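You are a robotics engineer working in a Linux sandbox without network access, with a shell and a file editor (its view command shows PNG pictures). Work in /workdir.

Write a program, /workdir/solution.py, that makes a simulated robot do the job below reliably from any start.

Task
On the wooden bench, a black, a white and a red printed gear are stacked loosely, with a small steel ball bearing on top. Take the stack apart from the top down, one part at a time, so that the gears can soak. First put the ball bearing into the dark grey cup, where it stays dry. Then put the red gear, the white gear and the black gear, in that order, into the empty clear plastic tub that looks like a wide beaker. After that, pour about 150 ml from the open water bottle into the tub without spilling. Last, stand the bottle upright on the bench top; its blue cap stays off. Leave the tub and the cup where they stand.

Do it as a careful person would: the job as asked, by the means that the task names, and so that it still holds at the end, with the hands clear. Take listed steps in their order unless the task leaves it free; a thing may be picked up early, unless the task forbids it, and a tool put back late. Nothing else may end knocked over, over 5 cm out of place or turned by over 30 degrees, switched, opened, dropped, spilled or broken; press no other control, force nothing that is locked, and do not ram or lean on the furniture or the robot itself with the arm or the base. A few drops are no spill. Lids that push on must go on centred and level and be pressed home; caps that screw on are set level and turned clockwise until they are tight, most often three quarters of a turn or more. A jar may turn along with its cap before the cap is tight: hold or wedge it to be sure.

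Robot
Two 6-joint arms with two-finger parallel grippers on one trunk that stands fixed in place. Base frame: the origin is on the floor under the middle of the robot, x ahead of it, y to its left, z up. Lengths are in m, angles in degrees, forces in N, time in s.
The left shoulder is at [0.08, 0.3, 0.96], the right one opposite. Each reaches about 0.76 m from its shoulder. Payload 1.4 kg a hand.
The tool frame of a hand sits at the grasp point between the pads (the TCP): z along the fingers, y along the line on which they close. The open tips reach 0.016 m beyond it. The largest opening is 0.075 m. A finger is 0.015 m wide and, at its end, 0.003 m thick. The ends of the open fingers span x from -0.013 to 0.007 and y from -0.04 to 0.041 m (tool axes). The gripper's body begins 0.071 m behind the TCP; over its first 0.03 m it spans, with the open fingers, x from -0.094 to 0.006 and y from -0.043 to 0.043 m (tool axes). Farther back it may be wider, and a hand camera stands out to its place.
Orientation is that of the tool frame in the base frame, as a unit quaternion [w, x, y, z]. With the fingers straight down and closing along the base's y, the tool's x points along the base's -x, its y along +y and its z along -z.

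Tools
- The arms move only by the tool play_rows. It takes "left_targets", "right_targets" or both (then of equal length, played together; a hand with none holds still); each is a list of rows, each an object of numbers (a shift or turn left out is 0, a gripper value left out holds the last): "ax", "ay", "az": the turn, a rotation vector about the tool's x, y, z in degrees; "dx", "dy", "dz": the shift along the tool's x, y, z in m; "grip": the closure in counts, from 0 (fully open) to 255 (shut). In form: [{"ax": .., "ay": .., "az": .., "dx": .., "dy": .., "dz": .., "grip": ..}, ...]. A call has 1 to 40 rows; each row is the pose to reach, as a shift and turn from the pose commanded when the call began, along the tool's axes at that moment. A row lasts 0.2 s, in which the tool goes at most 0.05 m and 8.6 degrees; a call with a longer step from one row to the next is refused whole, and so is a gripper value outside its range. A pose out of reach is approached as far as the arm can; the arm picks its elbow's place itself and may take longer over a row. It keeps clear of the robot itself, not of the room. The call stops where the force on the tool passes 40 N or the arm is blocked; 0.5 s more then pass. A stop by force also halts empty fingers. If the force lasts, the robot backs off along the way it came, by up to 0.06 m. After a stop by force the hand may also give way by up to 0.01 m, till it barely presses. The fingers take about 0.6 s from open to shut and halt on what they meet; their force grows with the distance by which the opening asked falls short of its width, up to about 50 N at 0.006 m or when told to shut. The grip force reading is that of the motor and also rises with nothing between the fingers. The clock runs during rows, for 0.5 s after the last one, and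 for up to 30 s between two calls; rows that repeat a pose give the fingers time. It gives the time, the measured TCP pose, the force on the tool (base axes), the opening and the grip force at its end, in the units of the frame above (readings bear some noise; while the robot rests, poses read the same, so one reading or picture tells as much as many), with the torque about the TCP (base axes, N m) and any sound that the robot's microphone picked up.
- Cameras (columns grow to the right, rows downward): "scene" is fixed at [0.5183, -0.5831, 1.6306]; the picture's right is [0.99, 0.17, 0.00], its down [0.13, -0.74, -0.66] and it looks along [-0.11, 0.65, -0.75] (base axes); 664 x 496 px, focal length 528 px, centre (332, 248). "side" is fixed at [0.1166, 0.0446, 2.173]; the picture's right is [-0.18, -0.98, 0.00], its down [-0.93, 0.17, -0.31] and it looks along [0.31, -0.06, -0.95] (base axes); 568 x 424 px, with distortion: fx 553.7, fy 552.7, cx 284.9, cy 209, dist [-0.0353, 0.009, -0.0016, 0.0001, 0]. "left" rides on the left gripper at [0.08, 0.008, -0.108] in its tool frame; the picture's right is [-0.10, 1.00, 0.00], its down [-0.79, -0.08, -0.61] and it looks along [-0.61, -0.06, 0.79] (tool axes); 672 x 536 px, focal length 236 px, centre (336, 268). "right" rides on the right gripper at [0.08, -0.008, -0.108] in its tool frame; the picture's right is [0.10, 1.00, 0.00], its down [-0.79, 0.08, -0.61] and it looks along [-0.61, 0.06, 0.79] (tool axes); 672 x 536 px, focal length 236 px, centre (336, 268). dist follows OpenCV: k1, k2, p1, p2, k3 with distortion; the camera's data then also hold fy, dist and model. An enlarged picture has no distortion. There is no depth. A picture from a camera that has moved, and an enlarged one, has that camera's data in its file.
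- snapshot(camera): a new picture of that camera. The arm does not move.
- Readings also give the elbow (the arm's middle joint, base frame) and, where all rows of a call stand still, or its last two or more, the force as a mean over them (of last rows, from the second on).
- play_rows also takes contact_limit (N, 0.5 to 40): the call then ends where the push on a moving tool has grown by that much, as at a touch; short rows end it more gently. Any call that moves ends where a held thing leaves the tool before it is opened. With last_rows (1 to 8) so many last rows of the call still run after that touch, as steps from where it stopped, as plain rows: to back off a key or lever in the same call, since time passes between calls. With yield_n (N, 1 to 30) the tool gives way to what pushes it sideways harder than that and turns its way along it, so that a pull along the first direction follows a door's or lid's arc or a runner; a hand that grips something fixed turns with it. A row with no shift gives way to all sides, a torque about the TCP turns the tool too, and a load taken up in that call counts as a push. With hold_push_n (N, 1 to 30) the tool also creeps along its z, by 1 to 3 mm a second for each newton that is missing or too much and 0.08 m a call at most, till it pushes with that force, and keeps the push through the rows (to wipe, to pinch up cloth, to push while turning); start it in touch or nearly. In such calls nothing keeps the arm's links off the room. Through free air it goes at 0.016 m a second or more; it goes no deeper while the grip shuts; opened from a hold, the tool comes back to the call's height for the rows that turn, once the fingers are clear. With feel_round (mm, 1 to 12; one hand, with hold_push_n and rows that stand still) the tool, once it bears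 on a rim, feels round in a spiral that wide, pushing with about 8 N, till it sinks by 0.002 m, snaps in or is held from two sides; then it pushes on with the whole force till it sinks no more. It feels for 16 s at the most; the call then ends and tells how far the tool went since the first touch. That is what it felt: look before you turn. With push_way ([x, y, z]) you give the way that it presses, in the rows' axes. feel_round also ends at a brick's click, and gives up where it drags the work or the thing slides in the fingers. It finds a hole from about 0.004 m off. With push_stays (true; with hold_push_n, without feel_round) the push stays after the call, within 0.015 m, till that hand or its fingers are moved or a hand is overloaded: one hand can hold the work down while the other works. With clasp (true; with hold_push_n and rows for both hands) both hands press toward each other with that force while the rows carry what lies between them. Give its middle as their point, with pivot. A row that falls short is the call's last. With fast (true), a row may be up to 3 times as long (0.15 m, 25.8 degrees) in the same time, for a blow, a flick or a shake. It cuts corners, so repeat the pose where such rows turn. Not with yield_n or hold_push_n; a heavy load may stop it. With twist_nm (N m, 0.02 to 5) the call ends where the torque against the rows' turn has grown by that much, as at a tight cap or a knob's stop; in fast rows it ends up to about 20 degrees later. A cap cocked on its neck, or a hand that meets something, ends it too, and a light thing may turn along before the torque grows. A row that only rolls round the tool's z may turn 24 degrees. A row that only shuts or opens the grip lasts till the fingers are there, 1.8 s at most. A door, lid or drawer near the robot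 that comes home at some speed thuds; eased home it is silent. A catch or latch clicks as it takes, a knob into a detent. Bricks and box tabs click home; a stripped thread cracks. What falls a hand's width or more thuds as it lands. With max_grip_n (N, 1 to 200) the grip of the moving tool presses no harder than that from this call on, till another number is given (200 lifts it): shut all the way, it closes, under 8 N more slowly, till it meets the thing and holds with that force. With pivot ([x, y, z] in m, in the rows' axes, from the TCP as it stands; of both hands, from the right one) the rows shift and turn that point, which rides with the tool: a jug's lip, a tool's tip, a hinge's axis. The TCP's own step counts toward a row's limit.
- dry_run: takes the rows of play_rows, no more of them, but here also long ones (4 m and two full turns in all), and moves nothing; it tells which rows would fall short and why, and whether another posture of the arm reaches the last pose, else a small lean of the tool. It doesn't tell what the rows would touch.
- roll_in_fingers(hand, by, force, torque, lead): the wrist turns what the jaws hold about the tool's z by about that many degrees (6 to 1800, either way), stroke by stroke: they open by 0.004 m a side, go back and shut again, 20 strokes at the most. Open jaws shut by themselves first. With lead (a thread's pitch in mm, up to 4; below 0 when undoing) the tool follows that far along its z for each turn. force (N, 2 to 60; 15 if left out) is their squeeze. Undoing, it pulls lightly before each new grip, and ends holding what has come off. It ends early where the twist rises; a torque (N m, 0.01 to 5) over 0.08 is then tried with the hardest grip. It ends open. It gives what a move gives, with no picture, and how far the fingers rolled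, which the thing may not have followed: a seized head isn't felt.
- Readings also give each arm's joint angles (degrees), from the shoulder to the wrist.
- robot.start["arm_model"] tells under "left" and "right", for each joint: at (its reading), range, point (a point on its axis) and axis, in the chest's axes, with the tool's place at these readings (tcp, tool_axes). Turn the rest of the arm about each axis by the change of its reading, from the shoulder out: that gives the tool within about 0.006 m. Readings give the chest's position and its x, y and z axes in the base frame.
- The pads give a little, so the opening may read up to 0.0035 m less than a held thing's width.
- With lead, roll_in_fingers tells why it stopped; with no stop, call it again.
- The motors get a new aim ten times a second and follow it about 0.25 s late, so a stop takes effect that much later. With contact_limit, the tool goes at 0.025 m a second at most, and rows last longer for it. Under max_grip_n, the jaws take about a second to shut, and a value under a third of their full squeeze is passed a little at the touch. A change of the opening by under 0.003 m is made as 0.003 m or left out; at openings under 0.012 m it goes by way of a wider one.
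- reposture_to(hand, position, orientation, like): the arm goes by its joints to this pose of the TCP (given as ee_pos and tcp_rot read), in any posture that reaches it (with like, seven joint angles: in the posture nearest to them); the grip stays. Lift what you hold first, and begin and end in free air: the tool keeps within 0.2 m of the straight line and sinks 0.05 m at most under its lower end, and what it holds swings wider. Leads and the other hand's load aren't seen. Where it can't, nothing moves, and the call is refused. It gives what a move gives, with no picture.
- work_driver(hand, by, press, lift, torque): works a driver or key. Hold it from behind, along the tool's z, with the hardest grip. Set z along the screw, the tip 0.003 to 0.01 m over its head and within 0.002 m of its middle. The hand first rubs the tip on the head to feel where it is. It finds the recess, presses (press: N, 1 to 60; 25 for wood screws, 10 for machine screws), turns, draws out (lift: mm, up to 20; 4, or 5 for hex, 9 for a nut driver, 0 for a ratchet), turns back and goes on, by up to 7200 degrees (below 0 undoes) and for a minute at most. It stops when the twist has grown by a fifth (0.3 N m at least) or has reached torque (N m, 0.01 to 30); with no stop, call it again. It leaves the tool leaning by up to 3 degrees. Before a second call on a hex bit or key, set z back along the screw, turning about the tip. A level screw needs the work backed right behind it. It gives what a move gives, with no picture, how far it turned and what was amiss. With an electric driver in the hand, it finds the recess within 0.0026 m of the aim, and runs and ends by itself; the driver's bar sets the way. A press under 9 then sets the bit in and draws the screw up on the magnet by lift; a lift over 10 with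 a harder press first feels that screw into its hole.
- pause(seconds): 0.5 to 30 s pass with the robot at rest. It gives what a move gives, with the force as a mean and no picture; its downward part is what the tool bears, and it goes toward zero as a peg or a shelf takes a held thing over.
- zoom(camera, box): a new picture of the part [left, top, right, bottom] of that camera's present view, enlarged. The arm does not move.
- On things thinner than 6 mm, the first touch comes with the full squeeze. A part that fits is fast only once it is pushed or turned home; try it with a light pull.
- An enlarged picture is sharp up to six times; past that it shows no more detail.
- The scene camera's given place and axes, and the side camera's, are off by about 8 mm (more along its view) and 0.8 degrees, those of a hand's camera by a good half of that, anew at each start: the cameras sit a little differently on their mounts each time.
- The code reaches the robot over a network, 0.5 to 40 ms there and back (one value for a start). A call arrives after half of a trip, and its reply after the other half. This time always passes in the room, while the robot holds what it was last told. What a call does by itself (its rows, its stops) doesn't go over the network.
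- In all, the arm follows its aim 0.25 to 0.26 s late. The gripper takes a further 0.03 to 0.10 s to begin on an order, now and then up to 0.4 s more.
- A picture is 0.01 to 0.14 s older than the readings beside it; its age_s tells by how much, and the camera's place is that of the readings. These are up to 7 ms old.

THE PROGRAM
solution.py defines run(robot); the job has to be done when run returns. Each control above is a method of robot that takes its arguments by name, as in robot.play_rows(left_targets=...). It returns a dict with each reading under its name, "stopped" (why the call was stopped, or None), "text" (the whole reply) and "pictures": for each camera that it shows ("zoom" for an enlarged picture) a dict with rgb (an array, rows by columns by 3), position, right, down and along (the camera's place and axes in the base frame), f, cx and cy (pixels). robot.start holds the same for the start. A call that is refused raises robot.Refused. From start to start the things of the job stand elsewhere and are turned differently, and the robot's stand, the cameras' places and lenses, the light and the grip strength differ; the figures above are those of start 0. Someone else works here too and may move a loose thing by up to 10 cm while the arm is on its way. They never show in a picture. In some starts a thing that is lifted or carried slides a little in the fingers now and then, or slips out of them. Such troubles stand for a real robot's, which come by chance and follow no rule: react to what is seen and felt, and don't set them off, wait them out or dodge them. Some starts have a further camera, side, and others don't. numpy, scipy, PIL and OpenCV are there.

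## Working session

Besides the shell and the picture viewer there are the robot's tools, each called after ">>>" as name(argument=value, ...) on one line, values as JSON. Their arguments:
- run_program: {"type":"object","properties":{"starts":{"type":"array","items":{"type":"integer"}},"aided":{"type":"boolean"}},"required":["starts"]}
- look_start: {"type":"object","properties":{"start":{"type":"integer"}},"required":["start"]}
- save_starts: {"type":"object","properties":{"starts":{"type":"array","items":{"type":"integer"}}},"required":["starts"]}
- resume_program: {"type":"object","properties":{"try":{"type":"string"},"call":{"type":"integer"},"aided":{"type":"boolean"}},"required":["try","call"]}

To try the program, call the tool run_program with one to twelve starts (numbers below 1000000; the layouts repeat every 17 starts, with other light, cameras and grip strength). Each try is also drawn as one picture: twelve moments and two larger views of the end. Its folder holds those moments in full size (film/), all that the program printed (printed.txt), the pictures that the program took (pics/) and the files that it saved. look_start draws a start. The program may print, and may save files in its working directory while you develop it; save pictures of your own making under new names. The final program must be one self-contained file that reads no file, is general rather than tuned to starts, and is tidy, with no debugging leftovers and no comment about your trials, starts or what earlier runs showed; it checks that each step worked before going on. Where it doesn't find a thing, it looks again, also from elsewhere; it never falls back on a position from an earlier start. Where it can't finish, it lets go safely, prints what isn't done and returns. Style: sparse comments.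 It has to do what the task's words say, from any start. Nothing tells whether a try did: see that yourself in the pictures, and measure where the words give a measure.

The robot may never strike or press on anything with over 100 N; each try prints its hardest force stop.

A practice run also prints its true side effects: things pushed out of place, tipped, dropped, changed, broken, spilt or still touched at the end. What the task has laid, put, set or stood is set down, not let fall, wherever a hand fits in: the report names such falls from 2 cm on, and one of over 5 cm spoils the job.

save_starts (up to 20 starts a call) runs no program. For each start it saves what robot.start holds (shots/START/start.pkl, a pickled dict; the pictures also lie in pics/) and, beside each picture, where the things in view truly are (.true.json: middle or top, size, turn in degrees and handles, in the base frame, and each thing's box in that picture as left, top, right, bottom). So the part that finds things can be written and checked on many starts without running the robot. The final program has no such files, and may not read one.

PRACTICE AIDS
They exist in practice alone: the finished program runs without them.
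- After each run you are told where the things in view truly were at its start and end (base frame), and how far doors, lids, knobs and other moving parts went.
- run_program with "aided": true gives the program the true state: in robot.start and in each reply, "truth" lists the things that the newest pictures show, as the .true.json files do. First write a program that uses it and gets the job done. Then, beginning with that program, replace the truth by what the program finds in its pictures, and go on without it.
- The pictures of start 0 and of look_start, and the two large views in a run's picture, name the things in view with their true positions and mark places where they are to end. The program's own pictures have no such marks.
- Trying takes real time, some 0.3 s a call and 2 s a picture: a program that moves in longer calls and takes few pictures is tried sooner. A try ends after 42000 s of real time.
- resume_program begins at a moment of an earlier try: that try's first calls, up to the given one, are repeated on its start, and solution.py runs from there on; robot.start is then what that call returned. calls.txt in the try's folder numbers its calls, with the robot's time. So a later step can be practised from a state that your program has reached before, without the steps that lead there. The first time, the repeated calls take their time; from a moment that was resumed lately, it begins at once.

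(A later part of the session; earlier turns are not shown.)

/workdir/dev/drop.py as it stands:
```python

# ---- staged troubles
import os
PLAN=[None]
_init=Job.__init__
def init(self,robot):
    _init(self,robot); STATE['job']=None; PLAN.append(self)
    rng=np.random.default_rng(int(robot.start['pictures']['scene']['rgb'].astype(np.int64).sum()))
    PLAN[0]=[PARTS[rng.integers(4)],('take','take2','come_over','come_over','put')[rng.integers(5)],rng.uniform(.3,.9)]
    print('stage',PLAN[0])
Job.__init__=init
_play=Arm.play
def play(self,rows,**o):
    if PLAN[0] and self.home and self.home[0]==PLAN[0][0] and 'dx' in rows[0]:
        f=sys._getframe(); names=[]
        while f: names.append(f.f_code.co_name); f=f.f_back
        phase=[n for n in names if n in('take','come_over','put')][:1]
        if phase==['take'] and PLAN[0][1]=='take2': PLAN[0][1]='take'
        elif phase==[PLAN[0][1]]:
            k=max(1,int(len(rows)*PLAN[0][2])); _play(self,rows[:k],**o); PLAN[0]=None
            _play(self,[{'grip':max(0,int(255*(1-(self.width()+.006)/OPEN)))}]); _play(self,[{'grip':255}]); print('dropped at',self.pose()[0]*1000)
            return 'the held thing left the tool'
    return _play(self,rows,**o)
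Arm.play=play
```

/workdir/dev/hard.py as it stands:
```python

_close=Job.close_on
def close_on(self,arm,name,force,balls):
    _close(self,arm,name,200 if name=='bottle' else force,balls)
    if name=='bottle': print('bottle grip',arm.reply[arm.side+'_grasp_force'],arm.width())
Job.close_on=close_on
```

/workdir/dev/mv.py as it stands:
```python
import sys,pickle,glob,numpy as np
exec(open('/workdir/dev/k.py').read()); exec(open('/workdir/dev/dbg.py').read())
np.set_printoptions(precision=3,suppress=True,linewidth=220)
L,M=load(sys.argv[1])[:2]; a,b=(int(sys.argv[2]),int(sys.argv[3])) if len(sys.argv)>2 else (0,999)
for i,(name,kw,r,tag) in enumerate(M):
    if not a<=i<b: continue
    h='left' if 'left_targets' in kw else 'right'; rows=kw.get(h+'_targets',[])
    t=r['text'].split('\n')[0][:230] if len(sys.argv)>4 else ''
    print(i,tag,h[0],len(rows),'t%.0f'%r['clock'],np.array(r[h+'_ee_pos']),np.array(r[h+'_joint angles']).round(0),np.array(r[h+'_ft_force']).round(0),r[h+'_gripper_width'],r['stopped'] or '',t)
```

>>> run_program(starts=[209,210,211,212,213,214,215,216])

```text
start 209: the program ran to its end; ended at 561 s after 356 calls; force stops 0; side effects: none; picture: runs/028_start209/film.png
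truly, at the start (base frame, m): ball bearing middle [0.49, -0.03, 0.907], turned -90.0 degrees; grey bead cup middle [0.46, 0.067, 0.888], turned -38.0 degrees; red printed gear middle [0.49, -0.03, 0.894], turned -90.0 degrees; clear soak tub middle [0.413, -0.16, 0.888], turned -159.0 degrees; white printed gear middle [0.49, -0.03, 0.874], turned -90.0 degrees; black printed gear middle [0.49, -0.03, 0.857], turned -90.0 degrees; distilled water bottle middle [0.57, -0.224, 0.944], turned 12.0 degrees; finishing bench top top [0.63, 0.11, 0.85], turned -90.0 degrees; lid middle [0.55, -0.38, 0.858], turned -90.0 degrees; sanding block middle [0.69, -0.29, 0.865], turned -5.0 degrees; sponge middle [0.68, 0.24, 0.866]; grey printed cover plate middle [0.68, -0.395, 0.86], turned 0.0 degrees; brass insert of the grey block middle [0.675, -0.18, 0.866], slid to 0.0 (shut 0.0, open 0.006); grey printed block middle [0.675, -0.18, 0.857], turned -90.0 degrees; tools drawer middle [0.573, 0.36, 0.652], slid to 0.0 (shut 0.0, open 0.38); support scrap middle [0.645, 0.123, 0.86], turned -97.0 degrees
truly, at the end (base frame, m): ball bearing middle [0.459, 0.062, 0.857], turned -52.0 degrees; grey bead cup middle [0.461, 0.062, 0.888], turned -38.0 degrees; red printed gear middle [0.41, -0.161, 0.864], turned -57.0 degrees; clear soak tub middle [0.408, -0.164, 0.888], turned -157.0 degrees; white printed gear middle [0.41, -0.179, 0.882], turned -98.0 degrees; black printed gear middle [0.413, -0.177, 0.9], turned 163.0 degrees; distilled water bottle middle [0.579, -0.223, 0.944], turned 11.0 degrees; finishing bench top top [0.63, 0.11, 0.85], turned -90.0 degrees; lid middle [0.55, -0.38, 0.858], turned -90.0 degrees; kitchen scale tare button middle [0.664,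 0.475, 0.869], slid to -0.0 (shut 0.0, open 0.002); grey printed cover plate middle [0.68, -0.395, 0.86], turned 0.0 degrees; pliers middle [0.668, -0.552, 0.858], turned -82.0 degrees; sanding block middle [0.69, -0.29, 0.865], turned -5.0 degrees
truly, parts that move: brass insert of the grey block slides from 0 (shut) to 6 (open) mm: 0 at the start, 0 to 0 on the way, 0 at the end; tools drawer slides from 0 (shut) to 380 (open) mm: 0 at the start, 0 to 0 on the way, 0 at the end; brass insert of the green block slides from 0 (shut) to 6 (open) mm: 0 at the start, 0 to 0 on the way, 0 at the end; kitchen scale tare button slides from 0 (shut) to 2 (open) mm: -0 at the start, -0 to -0 on the way, -0 at the end; brass insert of the white block slides from 0 (shut) to 6 (open) mm: 0 at the start, 0 to 0 on the way, 0 at the end; insert press switch turns from -35 (shut) to 35 (open) degrees: -35 at the start, -35 to -35 on the way, -35 at the end
[0/0] stage ['red', 'come_over', 0.7486088389640608]
[30/50] dropped at [ 442.4 -138.  1030.6]
[30/51] the right arm was stopped: the held thing left the tool
[32/53] the red isn't in the tub
[41/55] the red isn't where it was expected
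[68/87] the right hand doesn't get over the tub
[139/189] bottle grip 51.2 0.0611
[145/199] dry fit 0.43
[146/210] Done, with about 0 ml poured.
[146/210] cpu 30 clock 561

start 210: the program ran to its end; ended at 393 s after 297 calls; force stops 0; side effects: none; picture: runs/028_start210/film.png
truly, at the start (base frame, m): ball bearing middle [0.54, 0.07, 0.907], turned -90.0 degrees; grey bead cup middle [0.475, 0.27, 0.888], turned -101.0 degrees; red printed gear middle [0.54, 0.07, 0.894], turned -90.0 degrees; clear soak tub middle [0.52, -0.068, 0.888], turned -7.0 degrees; white printed gear middle [0.54, 0.07, 0.874], turned -90.0 degrees; black printed gear middle [0.54, 0.07, 0.857], turned -90.0 degrees; distilled water bottle middle [0.655, -0.074, 0.944], turned -163.0 degrees; finishing bench top top [0.68, 0.21, 0.85], turned -90.0 degrees; lid middle [0.6, -0.28, 0.858], turned -90.0 degrees; grey printed cover plate middle [0.73, -0.295, 0.86], turned 0.0 degrees; pliers middle [0.718, -0.452, 0.858], turned -82.0 degrees; sanding block middle [0.74, -0.19, 0.865], turned -5.0 degrees; grey printed block middle [0.725, -0.08, 0.857], turned -90.0 degrees; support scrap middle [0.695, 0.223, 0.86], turned -97.0 degrees; dryer dial middle [0.794, -0.45, 0.887], turned to -35.0 degrees (shut -35.0, open 35.0); tools drawer middle [0.623, 0.46, 0.652], slid to 0.0 (shut 0.0, open 0.38)
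truly, at the end (base frame, m): ball bearing middle [0.512, 0.223, 0.853], turned 17.0 degrees; grey bead cup middle [0.475, 0.27, 0.888], turned -101.0 degrees; red printed gear middle [0.529, -0.072, 0.864], turned -99.0 degrees; clear soak tub middle [0.519, -0.074, 0.888], turned -8.0 degrees; white printed gear middle [0.528, -0.074, 0.884], turned -120.0 degrees; black printed gear middle [0.53, -0.075, 0.901], turned -122.0 degrees; distilled water bottle middle [0.655, -0.077, 0.944], turned -159.0 degrees; finishing bench top top [0.68, 0.21, 0.85], turned -90.0 degrees; lid middle [0.6, -0.28, 0.858], turned -90.0 degrees; white filament offcut middle [0.685, -0.36, 0.851], turned -110.0 degrees
truly, parts that move: dryer dial turns from -35 (shut) to 35 (open) degrees: -35 at the start, -35 to -35 on the way, -35 at the end; tools drawer slides from 0 (shut) to 380 (open) mm: 0 at the start, 0 to 0 on the way, 0 at the end; brass insert of the green block slides from 0 (shut) to 6 (open) mm: 0 at the start, 0 to 0 on the way, 0 at the end; brass insert of the white block slides from 0 (shut) to 6 (open) mm: 0 at the start, 0 to 0 on the way, 0 at the end; brass insert of the grey block slides from 0 (shut) to 6 (open) mm: 0 at the start, 0 to 0 on the way, 0 at the end; insert press switch turns from -35 (shut) to 35 (open) degrees: -35 at the start, -35 to -35 on the way, -35 at the end; insert press handle slides from 0 (shut) to 60 (open) mm: -0 at the start, -0 to -0 on the way, -0 at the end
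[0/0] stage ['bearing', 'come_over', 0.6096958449560199]
[15/17] dropped at [ 513.8  226.8 1049.9]
[15/18] the left arm was stopped: the held thing left the tool
[147/122] bottle grip 51.6 0.06
[153/132] dry fit 0.42
[154/143] Done, with about 0 ml poured.
[154/143] cpu 38 clock 393

start 211: the program ran to its end; ended at 307 s after 198 calls; force stops 0; side effects: none; picture: runs/028_start211/film.png
truly, at the start (base frame, m): ball bearing middle [0.54, 0.07, 0.907], turned -90.0 degrees; grey bead cup middle [0.531, 0.166, 0.888], turned 168.0 degrees; red printed gear middle [0.54, 0.07, 0.894], turned -90.0 degrees; clear soak tub middle [0.484, -0.174, 0.888], turned 68.0 degrees; white printed gear middle [0.54, 0.07, 0.874], turned -90.0 degrees; black printed gear middle [0.54, 0.07, 0.857], turned -90.0 degrees; distilled water bottle middle [0.634, -0.096, 0.944], turned 115.0 degrees; finishing bench top top [0.68, 0.21, 0.85], turned -90.0 degrees; lid middle [0.6, -0.28, 0.858], turned -90.0 degrees; support scrap middle [0.695, 0.223, 0.86], turned -97.0 degrees; grey printed cover plate middle [0.73, -0.295, 0.86], turned 0.0 degrees; sponge middle [0.73, 0.34, 0.866]; yellow scrap tray middle [0.725, 0.215, 0.87], turned 0.0 degrees; support scrap middle [0.725, 0.215, 0.86], turned -88.0 degrees; pliers middle [0.718, -0.452, 0.858], turned -82.0 degrees; sanding block middle [0.74, -0.19, 0.865], turned -5.0 degrees
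truly, at the end (base frame, m): ball bearing middle [0.531, 0.167, 0.857], turned -82.0 degrees; grey bead cup middle [0.532, 0.167, 0.888], turned 169.0 degrees; red printed gear middle [0.499, -0.171, 0.864], turned -107.0 degrees; clear soak tub middle [0.483, -0.177, 0.888], turned 68.0 degrees; white printed gear middle [0.48, -0.047, 0.876], turned -75.0 degrees; black printed gear middle [0.54, 0.07, 0.857], turned -90.0 degrees; distilled water bottle middle [0.634, -0.096, 0.944], turned 115.0 degrees; finishing bench top top [0.68, 0.21, 0.85], turned -90.0 degrees; lid middle [0.6, -0.28, 0.858], turned -90.0 degrees
truly, parts that move: dryer dial turns from -35 (shut) to 35 (open) degrees: -35 at the start, -35 to -35 on the way, -35 at the end; brass insert of the white block slides from 0 (shut) to 6 (open) mm: 0 at the start, 0 to 0 on the way, 0 at the end; brass insert of the green block slides from 0 (shut) to 6 (open) mm: 0 at the start, 0 to 0 on the way, 0 at the end; brass insert of the grey block slides from 0 (shut) to 6 (open) mm: 0 at the start, 0 to 0 on the way, 0 at the end
[0/0] stage ['white', 'come_over', 0.5133245786966409]
[38/77] dropped at [ 485.4  -41.1 1067.6]
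[38/77] the right arm was stopped: the held thing left the tool
[51/83] the white isn't where it was expected
[58/84] no way for the left arm
[64/84] no way for the left arm
[78/90] the left camera doesn't see the white
[92/104] the fingers don't hold the white
[92/106] Not done: put the white gear into the tub; put the black gear into the tub; pour the water; stand the bottle upright
[92/106] cpu 18 clock 307

start 212: the program ran to its end; ended at 389 s after 226 calls; force stops 0; side effects: none; picture: runs/028_start212/film.png
truly, at the start (base frame, m): ball bearing middle [0.54, -0.03, 0.907], turned -90.0 degrees; grey bead cup middle [0.595, 0.106, 0.888], turned 78.0 degrees; red printed gear middle [0.54, -0.03, 0.894], turned -90.0 degrees; clear soak tub middle [0.509, -0.17, 0.888], turned 165.0 degrees; white printed gear middle [0.54, -0.03, 0.874], turned -90.0 degrees; black printed gear middle [0.54, -0.03, 0.857], turned -90.0 degrees; distilled water bottle middle [0.498, -0.311, 0.944], turned -46.0 degrees; finishing bench top top [0.68, 0.11, 0.85], turned -90.0 degrees; lid middle [0.6, -0.38, 0.858], turned -90.0 degrees; tools drawer middle [0.623, 0.36, 0.652], slid to 0.0 (shut 0.0, open 0.38); sponge middle [0.73, 0.24, 0.866]; support scrap middle [0.695, 0.123, 0.86], turned -97.0 degrees; kitchen scale tare button middle [0.714, 0.475, 0.869], slid to -0.0 (shut 0.0, open 0.002); yellow scrap tray middle [0.725, 0.115, 0.87], turned 0.0 degrees; support scrap middle [0.725, 0.115, 0.86], turned -88.0 degrees; support scrap middle [0.755, 0.107, 0.86], turned -79.0 degrees
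truly, at the end (base frame, m): ball bearing middle [0.601, 0.104, 0.857], turned -77.0 degrees; grey bead cup middle [0.594, 0.107, 0.888], turned 78.0 degrees; red printed gear middle [0.521, -0.167, 0.864], turned -98.0 degrees; clear soak tub middle [0.513, -0.172, 0.888], turned 166.0 degrees; white printed gear middle [0.524, -0.166, 0.884], turned -98.0 degrees; black printed gear middle [0.522, -0.167, 0.901], turned -55.0 degrees; distilled water bottle middle [0.508, -0.31, 0.944], turned -46.0 degrees; finishing bench top top [0.68, 0.11, 0.85], turned -90.0 degrees; lid middle [0.6, -0.38, 0.858], turned -90.0 degrees
truly, parts that move: tools drawer slides from 0 (shut) to 380 (open) mm: 0 at the start, 0 to 0 on the way, 0 at the end; kitchen scale tare button slides from 0 (shut) to 2 (open) mm: -0 at the start, -0 to -0 on the way, -0 at the end; brass insert of the green block slides from 0 (shut) to 6 (open) mm: 0 at the start, 0 to 0 on the way, 0 at the end; brass insert of the grey block slides from 0 (shut) to 6 (open) mm: 0 at the start, 0 to 0 on the way, 0 at the end; brass insert of the white block slides from 0 (shut) to 6 (open) mm: 0 at the start, 0 to 0 on the way, 0 at the end; insert press switch turns from -35 (shut) to 35 (open) degrees: -35 at the start, -35 to -35 on the way, -35 at the end
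[0/0] stage ['black', 'come_over', 0.32984418031199536]
[49/95] dropped at [532.5 -53.3 998.2]
[49/95] the right arm was stopped: the held thing left the tool
[69/130] bottle grip 58.1 0.0596
[75/140] dry fit 0.43
[76/150] Done, with about 0 ml poured.
[76/150] cpu 16 clock 389

start 213: the program ran to its end; ended at 192 s after 164 calls; force stops 0; side effects: none; picture: runs/028_start213/film.png
truly, at the start (base frame, m): ball bearing middle [0.49, 0.02, 0.907], turned -90.0 degrees; grey bead cup middle [0.42, 0.231, 0.888], turned -157.0 degrees; red printed gear middle [0.49, 0.02, 0.894], turned -90.0 degrees; clear soak tub middle [0.526, -0.099, 0.888], turned 5.0 degrees; white printed gear middle [0.49, 0.02, 0.874], turned -90.0 degrees; black printed gear middle [0.49, 0.02, 0.857], turned -90.0 degrees; distilled water bottle middle [0.452, -0.261, 0.944], turned -19.0 degrees; finishing bench top top [0.63, 0.16, 0.85], turned -90.0 degrees; lid middle [0.55, -0.33, 0.858], turned -90.0 degrees; grey printed cover plate middle [0.68, -0.345, 0.86], turned 0.0 degrees; sanding block middle [0.69, -0.24, 0.865], turned -5.0 degrees; grey printed block middle [0.675, -0.13, 0.857], turned -90.0 degrees; pliers middle [0.668, -0.502, 0.858], turned -82.0 degrees; green printed block middle [0.665, -0.05, 0.857], turned -90.0 degrees; dryer dial middle [0.744, -0.5, 0.887], turned to -35.0 degrees (shut -35.0, open 35.0); filament dryer plug middle [0.847, -0.34, 0.925], turned -90.0 degrees
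truly, at the end (base frame, m): ball bearing middle [0.416, 0.233, 0.857], turned -72.0 degrees; grey bead cup middle [0.42, 0.231, 0.888], turned -157.0 degrees; red printed gear middle [0.541, -0.095, 0.864], turned -109.0 degrees; clear soak tub middle [0.525, -0.099, 0.888], turned 5.0 degrees; white printed gear middle [0.514, -0.109, 0.876], turned -107.0 degrees; black printed gear middle [0.49, 0.02, 0.857], turned -90.0 degrees; distilled water bottle middle [0.43, -0.267, 0.944], turned -36.0 degrees; finishing bench top top [0.63, 0.16, 0.85], turned -90.0 degrees; lid middle [0.55, -0.33, 0.858], turned -90.0 degrees; pliers middle [0.668, -0.502, 0.858], turned -82.0 degrees; kitchen scale tare button middle [0.664, 0.525, 0.869], slid to -0.0 (shut 0.0, open 0.002); grey printed cover plate middle [0.68, -0.345, 0.86], turned 0.0 degrees; sponge middle [0.68, 0.29, 0.866]
truly, parts that move: dryer dial turns from -35 (shut) to 35 (open) degrees: -35 at the start, -35 to -35 on the way, -35 at the end; kitchen scale tare button slides from 0 (shut) to 2 (open) mm: -0 at the start, -0 to -0 on the way, -0 at the end; brass insert of the white block slides from 0 (shut) to 6 (open) mm: 0 at the start, 0 to 0 on the way, 0 at the end; insert press switch turns from -35 (shut) to 35 (open) degrees: -35 at the start, -35 to -35 on the way, -35 at the end; brass insert of the grey block slides from 0 (shut) to 6 (open) mm: 0 at the start, 0 to 0 on the way, 0 at the end; brass insert of the green block slides from 0 (shut) to 6 (open) mm: 0 at the start, 0 to 0 on the way, 0 at the end
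[0/0] stage ['white', 'put', 0.4440986700047764]
[42/70] dropped at [533.2 -96.3 929.8]
[42/71] the right arm was stopped: the held thing left the tool
[48/75] the white isn't in the tub
[56/76] no way for the left arm
[64/76] no way for the left arm
[72/76] no way for the left arm
[80/76] no way for the left arm
[88/76] no way for the left arm
[88/76] Not done: put the white gear into the tub; put the black gear into the tub; pour the water; stand the bottle upright
[88/76] cpu 16 clock 186

start 214: the program ran to its end; ended at 289 s after 176 calls; force stops 0; side effects: none; picture: runs/028_start214/film.png
truly, at the start (base frame, m): ball bearing middle [0.54, 0.02, 0.907], turned -90.0 degrees; grey bead cup middle [0.461, 0.251, 0.888], turned 148.0 degrees; red printed gear middle [0.54, 0.02, 0.894], turned -90.0 degrees; clear soak tub middle [0.557, -0.101, 0.888], turned 45.0 degrees; white printed gear middle [0.54, 0.02, 0.874], turned -90.0 degrees; black printed gear middle [0.54, 0.02, 0.857], turned -90.0 degrees; distilled water bottle middle [0.49, -0.294, 0.944], turned -76.0 degrees; finishing bench top top [0.68, 0.16, 0.85], turned -90.0 degrees; lid middle [0.6, -0.33, 0.858], turned -90.0 degrees; support scrap middle [0.695, 0.173, 0.86], turned -97.0 degrees; tools drawer middle [0.623, 0.41, 0.652], slid to 0.0 (shut 0.0, open 0.38); sponge middle [0.73, 0.29, 0.866]; grey printed cover plate middle [0.73, -0.345, 0.86], turned 0.0 degrees; sanding block middle [0.74, -0.24, 0.865], turned -5.0 degrees; yellow scrap tray middle [0.725, 0.165, 0.87], turned 0.0 degrees; support scrap middle [0.725, 0.165, 0.86], turned -88.0 degrees
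truly, at the end (base frame, m): ball bearing middle [0.474, 0.26, 0.857], turned -1.0 degrees; grey bead cup middle [0.466, 0.25, 0.888], turned 149.0 degrees; red printed gear middle [0.568, -0.107, 0.864], turned -94.0 degrees; clear soak tub middle [0.556, -0.105, 0.888], turned 46.0 degrees; white printed gear middle [0.569, -0.106, 0.884], turned -115.0 degrees; black printed gear middle [0.566, -0.106, 0.901], turned -89.0 degrees; distilled water bottle middle [0.5, -0.295, 0.944], turned -76.0 degrees; finishing bench top top [0.68, 0.16, 0.85], turned -90.0 degrees; lid middle [0.6, -0.33, 0.858], turned -90.0 degrees
truly, parts that move: tools drawer slides from 0 (shut) to 380 (open) mm: 0 at the start, 0 to 0 on the way, 0 at the end; brass insert of the white block slides from 0 (shut) to 6 (open) mm: 0 at the start, 0 to 0 on the way, 0 at the end; brass insert of the green block slides from 0 (shut) to 6 (open) mm: 0 at the start, 0 to 0 on the way, 0 at the end; brass insert of the grey block slides from 0 (shut) to 6 (open) mm: 0 at the start, 0 to 0 on the way, 0 at the end; insert press switch turns from -35 (shut) to 35 (open) degrees: -35 at the start, -35 to -35 on the way, -35 at the end; dryer dial turns from -35 (shut) to 35 (open) degrees: -35 at the start, -35 to -35 on the way, -35 at the end
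[0/0] stage ['bearing', 'come_over', 0.8988574982684019]
[13/18] dropped at [471.1 228.5 995.5]
[13/19] the left arm was stopped: the held thing left the tool
[58/91] bottle grip 57.2 0.0594
[64/101] dry fit 0.53
[65/111] Done, with about 0 ml poured.
[65/111] cpu 14 clock 289

start 215: the program ran to its end; ended at 387 s after 242 calls; force stops 0; side effects: none; picture: runs/028_start215/film.png
truly, at the start (base frame, m): ball bearing middle [0.49, 0.02, 0.907], turned -90.0 degrees; grey bead cup middle [0.443, 0.147, 0.888], turned 87.0 degrees; red printed gear middle [0.49, 0.02, 0.894], turned -90.0 degrees; clear soak tub middle [0.437, -0.21, 0.888], turned 78.0 degrees; white printed gear middle [0.49, 0.02, 0.874], turned -90.0 degrees; black printed gear middle [0.49, 0.02, 0.857], turned -90.0 degrees; distilled water bottle middle [0.521, -0.091, 0.944], turned -5.0 degrees; finishing bench top top [0.63, 0.16, 0.85], turned -90.0 degrees; lid middle [0.55, -0.33, 0.858], turned -90.0 degrees; support scrap middle [0.645, 0.173, 0.86], turned -97.0 degrees; sponge middle [0.68, 0.29, 0.866]; yellow scrap tray middle [0.675, 0.165, 0.87], turned 0.0 degrees; support scrap middle [0.675, 0.165, 0.86], turned -88.0 degrees; tools drawer middle [0.573, 0.41, 0.652], slid to 0.0 (shut 0.0, open 0.38); support scrap middle [0.705, 0.157, 0.86], turned -79.0 degrees; kitchen scale tare button middle [0.664, 0.525, 0.869], slid to -0.0 (shut 0.0, open 0.002)
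truly, at the end (base frame, m): ball bearing middle [0.449, 0.147, 0.857], turned -87.0 degrees; grey bead cup middle [0.443, 0.147, 0.888], turned 86.0 degrees; red printed gear middle [0.454, -0.207, 0.864], turned -147.0 degrees; clear soak tub middle [0.438, -0.212, 0.888], turned 77.0 degrees; white printed gear middle [0.45, -0.211, 0.884], turned -113.0 degrees; black printed gear middle [0.45, -0.209, 0.901], turned -101.0 degrees; distilled water bottle middle [0.528, -0.087, 0.944], turned -4.0 degrees; finishing bench top top [0.63, 0.16, 0.85], turned -90.0 degrees; lid middle [0.55, -0.33, 0.858], turned -90.0 degrees; pliers middle [0.668, -0.502, 0.858], turned -82.0 degrees; grey printed cover plate middle [0.68, -0.345, 0.86], turned 0.0 degrees; kitchen scale tare button middle [0.664, 0.525, 0.869], slid to -0.0 (shut 0.0, open 0.002); sponge middle [0.68, 0.29, 0.866]
truly, parts that move: tools drawer slides from 0 (shut) to 380 (open) mm: 0 at the start, 0 to 0 on the way, 0 at the end; kitchen scale tare button slides from 0 (shut) to 2 (open) mm: -0 at the start, -0 to -0 on the way, -0 at the end; brass insert of the grey block slides from 0 (shut) to 6 (open) mm: 0 at the start, 0 to 0 on the way, 0 at the end; brass insert of the green block slides from 0 (shut) to 6 (open) mm: 0 at the start, 0 to 0 on the way, 0 at the end; brass insert of the white block slides from 0 (shut) to 6 (open) mm: 0 at the start, 0 to 0 on the way, 0 at the end
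[0/0] stage ['red', 'come_over', 0.3919594693280216]
[28/37] dropped at [394.5 -18.9 997.1]
[28/37] the right arm was stopped: the held thing left the tool
[39/41] the red isn't where it was expected
[88/126] bottle grip 49.0 0.0593
[94/136] dry fit 0.42
[95/147] Done, with about 0 ml poured.
[95/147] cpu 19 clock 387

start 216: the program ran to its end; ended at 301 s after 227 calls; force stops 0; side effects: none; picture: runs/028_start216/film.png
truly, at the start (base frame, m): ball bearing middle [0.59, 0.07, 0.907], turned -90.0 degrees; grey bead cup middle [0.507, 0.167, 0.888], turned 96.0 degrees; red printed gear middle [0.59, 0.07, 0.894], turned -90.0 degrees; clear soak tub middle [0.499, -0.088, 0.888], turned 96.0 degrees; white printed gear middle [0.59, 0.07, 0.874], turned -90.0 degrees; black printed gear middle [0.59, 0.07, 0.857], turned -90.0 degrees; distilled water bottle middle [0.553, -0.288, 0.944], turned 23.0 degrees; finishing bench top top [0.73, 0.21, 0.85], turned -90.0 degrees; lid middle [0.65, -0.28, 0.858], turned -90.0 degrees; support scrap middle [0.745, 0.223, 0.86], turned -97.0 degrees; sponge middle [0.78, 0.34, 0.866]; yellow scrap tray middle [0.775, 0.215, 0.87], turned 0.0 degrees; support scrap middle [0.775, 0.215, 0.86], turned -88.0 degrees; tools drawer middle [0.673, 0.46, 0.652], slid to 0.0 (shut 0.0, open 0.38); support scrap middle [0.805, 0.207, 0.86], turned -79.0 degrees; white printed block middle [0.77, 0.08, 0.857], turned -90.0 degrees
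truly, at the end (base frame, m): ball bearing middle [0.5, 0.17, 0.857], turned -81.0 degrees; grey bead cup middle [0.51, 0.168, 0.888], turned 97.0 degrees; red printed gear middle [0.51, -0.096, 0.864], turned -113.0 degrees; clear soak tub middle [0.497, -0.086, 0.888], turned 98.0 degrees; white printed gear middle [0.484, -0.077, 0.875], turned -121.0 degrees; black printed gear middle [0.59, 0.07, 0.857], turned -90.0 degrees; distilled water bottle middle [0.553, -0.288, 0.944], turned 23.0 degrees; finishing bench top top [0.73, 0.21, 0.85], turned -90.0 degrees; lid middle [0.65, -0.28, 0.858], turned -90.0 degrees
truly, parts that move: tools drawer slides from 0 (shut) to 380 (open) mm: 0 at the start, 0 to 0 on the way, 0 at the end; brass insert of the white block slides from 0 (shut) to 6 (open) mm: 0 at the start, 0 to 0 on the way, 0 at the end; brass insert of the green block slides from 0 (shut) to 6 (open) mm: 0 at the start, 0 to 0 on the way, 0 at the end; brass insert of the grey block slides from 0 (shut) to 6 (open) mm: 0 at the start, 0 to 0 on the way, 0 at the end; insert press switch turns from -35 (shut) to 35 (open) degrees: -35 at the start, -35 to -35 on the way, -35 at the end
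[0/0] stage ['white', 'put', 0.34065670747481547]
[49/89] dropped at [499.6 -96.6 934.5]
[49/90] the left arm was stopped: the held thing left the tool
[56/95] the white isn't in the tub
[69/97] no way for the left arm
[82/99] no way for the left arm
[95/101] no way for the left arm
[108/103] no way for the left arm
[121/105] no way for the left arm
[121/106] Not done: put the white gear into the tub; put the black gear into the tub; pour the water; stand the bottle upright
[121/106] cpu 23 clock 301
```

```bash
cd /workdir/dev; python3 lm.py 28:213 41 66; echo; python3 lm.py 28:216 48 70; echo;  python3 lm.py 28:211 37 92; echo; python3 lm.py 28:210 14 112; echo; python3 lm.py 28:209 29 90; echo; python3 mv.py 28:213 70 77 | cut -c1-170
```

```text
| 41 r:see_held white 42 | 42 s:hunt white - | 43 s:astray white 21(21) 21 15(36) | 46 r:hunt white - | 47 r:astray white 32(77) | 48 s:find cup 34(20) | 49 s:find tub 38(32) | 50 s:find bottle 41(33) | 51 s:find white 21(24) | 52 s:hunt white - | 53 s:find white 21(21) 21(26) 15(36) | 56 s:find cup 35(20) | 57 s:find tub 38(31) | 58 s:find bottle 41(33) | 59 s:find white 22(11) | 60 s:hunt white - | 61 s:find white 21(18) 16(25) 21(21) | 64 s:find cup 34(19) | 65 s:find tub 38(27) 
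| 48 l:see_held white 26(11) | 49 s:hunt white - | 50 s:astray white 21(9) 18(8) 16(11) | 53 l:hunt white - - | 55 l:astray white 33(71) | 56 s:find cup 29(18) | 57 s:find tub 9(15) | 58 s:hunt tub - | 59 s:find tub 10(32) 7(22) 7(8) | 62 r:find tub 40 | 63 s:find bottle 35(26) | 64 s:find white 10(28) | 65 s:hunt white - | 66 s:find white 21(9) 18 16 | 69 s:find cup 29(18) 
| 37 r:take white 61 | 38 s:find cup 35 | 39 s:find tub 34(7) | 40 s:find bottle 39(7) | 41 s:find white 16(33) | 42 s:hunt white - | 43 s:find white 22(12) | 44 l:find white 12(32) | 45 l:hunt white - | 46 l:find white 18(115) 38(114) | 48 s:survey black 45 9(21) | 50 l:take white 35(43) | 51 s:find cup 34 | 52 s:find tub 34(7) | 53 s:find bottle 39(7) | 54 s:find white 6(26) | 55 s:hunt white - | 56 s:find white 21(22) 12(19) | 58 s:find cup 34 | 59 s:find tub 34(7) | 60 s:find bottle 39(6) | 61 s:find white 7(24) | 62 s:hunt white - | 63 s:find white 22(12) | 64 s:find cup 35 | 65 s:find tub 32(17) | 66 s:find bottle 39(7) | 67 s:find white 6(24) | 68 s:hunt white - | 69 s:find white 22(12) | 70 l:find white 22(77) | 71 l:hunt white - | 72 l:find white 19(95) 40(190) | 74 s:survey black 46 8(24) | 76 l:take white 35(17) 35(47) | 78 s:find cup 34 | 79 s:find tub 35 | 80 s:find bottle 39(7) | 81 s:find white 21(31) | 82 s:hunt white - | 83 s:find white 22(6) -2(35) | 85 l:find white 37(159) | 86 s:survey black 45 10(19) | 88 l:take white 33(26) 22(10) 22(10) 21(34) 
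| 14 l:take bearing 49 | 15 s:hunt bearing - | 16 s:astray bearing 9(19) | 17 s:hunt bearing - | 18 s:astray bearing 9(20) | 19 s:hunt bearing - | 20 s:astray bearing 16(12) | 21 s:hunt bearing - | 22 s:astray bearing 10(15) | 23 s:hunt bearing - | 24 s:astray bearing 8(26) | 25 s:hunt bearing - | 26 s:astray bearing 4(6) | 27 s:hunt bearing - | 28 s:astray bearing 15(27) | 29 s:hunt bearing - | 30 s:astray bearing 15(28) | 31 s:hunt bearing - | 32 s:astray bearing 15(9) | 33 l:hunt bearing - | 34 l:astray bearing 13(18) | 35 l:hunt bearing - | 36 l:astray bearing 8(16) | 37 l:hunt bearing - | 38 l:astray bearing 13(84) | 39 l:hunt bearing - | 40 l:astray bearing 13(17) | 41 l:hunt bearing - | 42 l:astray bearing 8(11) | 43 l:hunt bearing - | 44 l:astray bearing 3(20) | 45 l:hunt bearing - | 46 l:astray bearing 13 | 47 l:hunt bearing - | 48 l:astray bearing 8(11) | 49 l:hunt bearing - | 50 l:astray bearing 13(24) | 51 l:hunt bearing - | 52 l:astray bearing 13(45) | 53 l:hunt bearing - | 54 l:astray bearing 13(38) | 55 l:hunt bearing - - | 57 l:astray bearing 14(28) | 58 l:hunt bearing - | 59 l:astray bearing 10(54) | 60 l:hunt bearing - | 61 l:astray bearing 2(11) | 62 l:hunt bearing - | 63 l:astray bearing 13(46) | 64 l:hunt bearing - | 65 l:astray bearing 13(45) | 66 l:hunt bearing - | 67 l:astray bearing 12(113) | 68 r:hunt bearing - | 69 r:astray bearing 12(32) | 70 r:hunt bearing - | 71 r:astray bearing 12(29) | 72 r:hunt bearing - | 73 r:astray bearing 9(106) | 74 r:hunt bearing - | 75 r:astray bearing 12(35) | 76 r:hunt bearing - | 77 r:astray bearing 4 | 78 r:hunt bearing - | 79 r:astray bearing 10(108) | 80 r:hunt bearing - | 81 r:astray bearing 10 | 82 r:hunt bearing - - - | 85 r:astray bearing 11 | 86 r:hunt bearing - | 87 r:astray bearing 11(38) | 88 r:hunt bearing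 - | 89 r:astray bearing 11(37) | 90 r:hunt bearing - | 91 r:astray bearing 4(46) | 92 r:hunt bearing - | 93 r:astray bearing 5(9) | 94 r:hunt bearing - | 95 r:astray bearing 4(20) | 96 r:hunt bearing - | 97 r:astray bearing 8(14) | 98 r:hunt bearing - | 99 r:astray bearing 14(48) | 100 r:hunt bearing - | 101 r:astray bearing 14(66) | 102 s:find cup 41(30) | 103 s:find tub 39(40) | 104 s:find bottle 42(48) | 105 s:find red 40(31) | 106 r:take red 48(27) 50 50 49 | 110 r:come_over tub 33(7) 29 
| 29 r:take red 48 | 30 s:hunt red - | 31 s:astray red 34(34) | 32 s:find cup 37(9) | 33 s:find tub 20(11) | 34 s:find bottle 38(15) | 35 s:find red 34(35) | 36 s:survey white 30(44) 11(25) | 38 s:survey black 39(6) 5(7) | 40 r:take red 27(42) | 41 s:find cup 37(8) | 42 s:find tub 26(17) | 43 s:find bottle 38(15) | 44 s:find red 35(14) | 45 s:survey white 31(34) 9(9) | 47 s:survey black 39(6) 8(12) | 49 r:take red 47(8) 46 47 17 | 53 r:come_over tub 26(11) 12(34) | 55 s:find tub 25(17) | 56 r:come_over tub 22(11) 12(26) | 58 s:find tub 25(18) | 59 r:come_over tub 22(13) 13(26) | 61 s:find tub 23(12) | 62 r:come_over tub 24(13) 12(31) | 64 s:find tub 16(8) | 65 r:come_over tub 23(12) 11(25) | 67 s:find tub 17(11) | 68 s:find cup 37(8) | 69 s:find tub 25(16) | 70 s:find bottle 38(16) | 71 s:find red 34(10) | 72 s:survey white 31(44) 9(9) | 74 s:survey black 39(6) 8(8) | 76 r:take red 45(19) 46 47 43 | 80 r:come_over tub 24 20 | 82 r:see_held red 39 | 83 r:see_pile red 29 | 84 s:find cup 37(8) | 85 s:find tub 21(16) | 86 s:find bottle 38(15) | 87 s:find white 31(45) | 88 r:take white 48 47 
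70  white r 1 t168 [ 0.533 -0.096  0.93 ] [22. 34.  0. 75. 37. 86.  1.] [4. 2. 1.] 0.0  
71 recover white r 1 t169 [ 0.533 -0.096  0.93 ] [22. 34.  0. 75. 37. 86.  1.] [4. 2. 1.] 0.0  
72 park white r 6 t171 [ 0.53  -0.097  0.997] [22. 34.  0. 60. 53. 87.  2.] [-6. -4. -4.] 0.0  
73 park white r 23 t176 [ 0.282 -0.402  1.   ] [-26. -14.   0. 112.  64.  84. -15.] [-0.  0.  2.] 0.0  
74 astray white r 17 t181 [ 0.453 -0.12   1.077] [25. 26.  0. 51. 76. 92.  2.] [-1. -1. -2.] 0.0  
75 park  r 18 t186 [ 0.282 -0.402  1.002] [-26. -15.   0. 112.  63.  84. -15.] [ 3. -0.  2.] 0.0  
```

```bash
cd /workdir; wc -l dev/*.py | tail -80; cat dev/mk.sh
```

```text
   285 dev/j3_b.py
   319 dev/j3_c.py
   335 dev/j3_d.py
   260 dev/j3_old.py
   191 dev/k.py
    17 dev/kin_check.py
    12 dev/lay.py
    21 dev/lm.py
    12 dev/m.py
    17 dev/mont.py
     9 dev/mv.py
     4 dev/nopour.py
    26 dev/p2.py
    80 dev/p3.py
    35 dev/p3r.py
    29 dev/p4r.py
    12 dev/p5r.py
    71 dev/p_base.py
    55 dev/pl.py
    56 dev/pl_d.py
    38 dev/pnp.py
   129 dev/po.py
    73 dev/po_c.py
    95 dev/po_d.py
    20 dev/pr1.py
    32 dev/pr2.py
    32 dev/pr3.py
    12 dev/relook.py
    52 dev/s.py
    12 dev/summ.py
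    20 dev/t1.py
    18 dev/t10.py
    14 dev/t11.py
    12 dev/t12.py
    11 dev/t13.py
    22 dev/t14.py
     9 dev/t15.py
    13 dev/t16.py
    24 dev/t17.py
    10 dev/t18.py
    16 dev/t19.py
    29 dev/t2.py
     8 dev/t20.py
     9 dev/t21.py
    21 dev/t22.py
    13 dev/t23.py
    26 dev/t24.py
    27 dev/t25.py
    14 dev/t26.py
    15 dev/t27.py
    11 dev/t28.py
    12 dev/t29.py
    22 dev/t3.py
    24 dev/t30.py
    25 dev/t31.py
    12 dev/t32.py
    18 dev/t33.py
    12 dev/t34.py
    24 dev/t35.py
    19 dev/t36.py
    19 dev/t36b.py
    12 dev/t37.py
    19 dev/t38.py
    12 dev/t39.py
    13 dev/t4.py
    13 dev/t40.py
     5 dev/t41.py
    16 dev/t42.py
    17 dev/t43.py
    17 dev/t44.py
    24 dev/t45.py
    13 dev/t46.py
     8 dev/t47.py
    33 dev/t5.py
    13 dev/t6.py
     5 dev/t7.py
    22 dev/t8.py
    13 dev/t9.py
   179 dev/v0.py
  5179 total
#!/bin/sh
# mk.sh [extra dev files...]  -> solution.py
cd /workdir/dev; cat k.py v0.py s.py a.py pl.py j2.py po.py j3.py "$@" > ../solution.py; python3 -m py_compile ../solution.py
```

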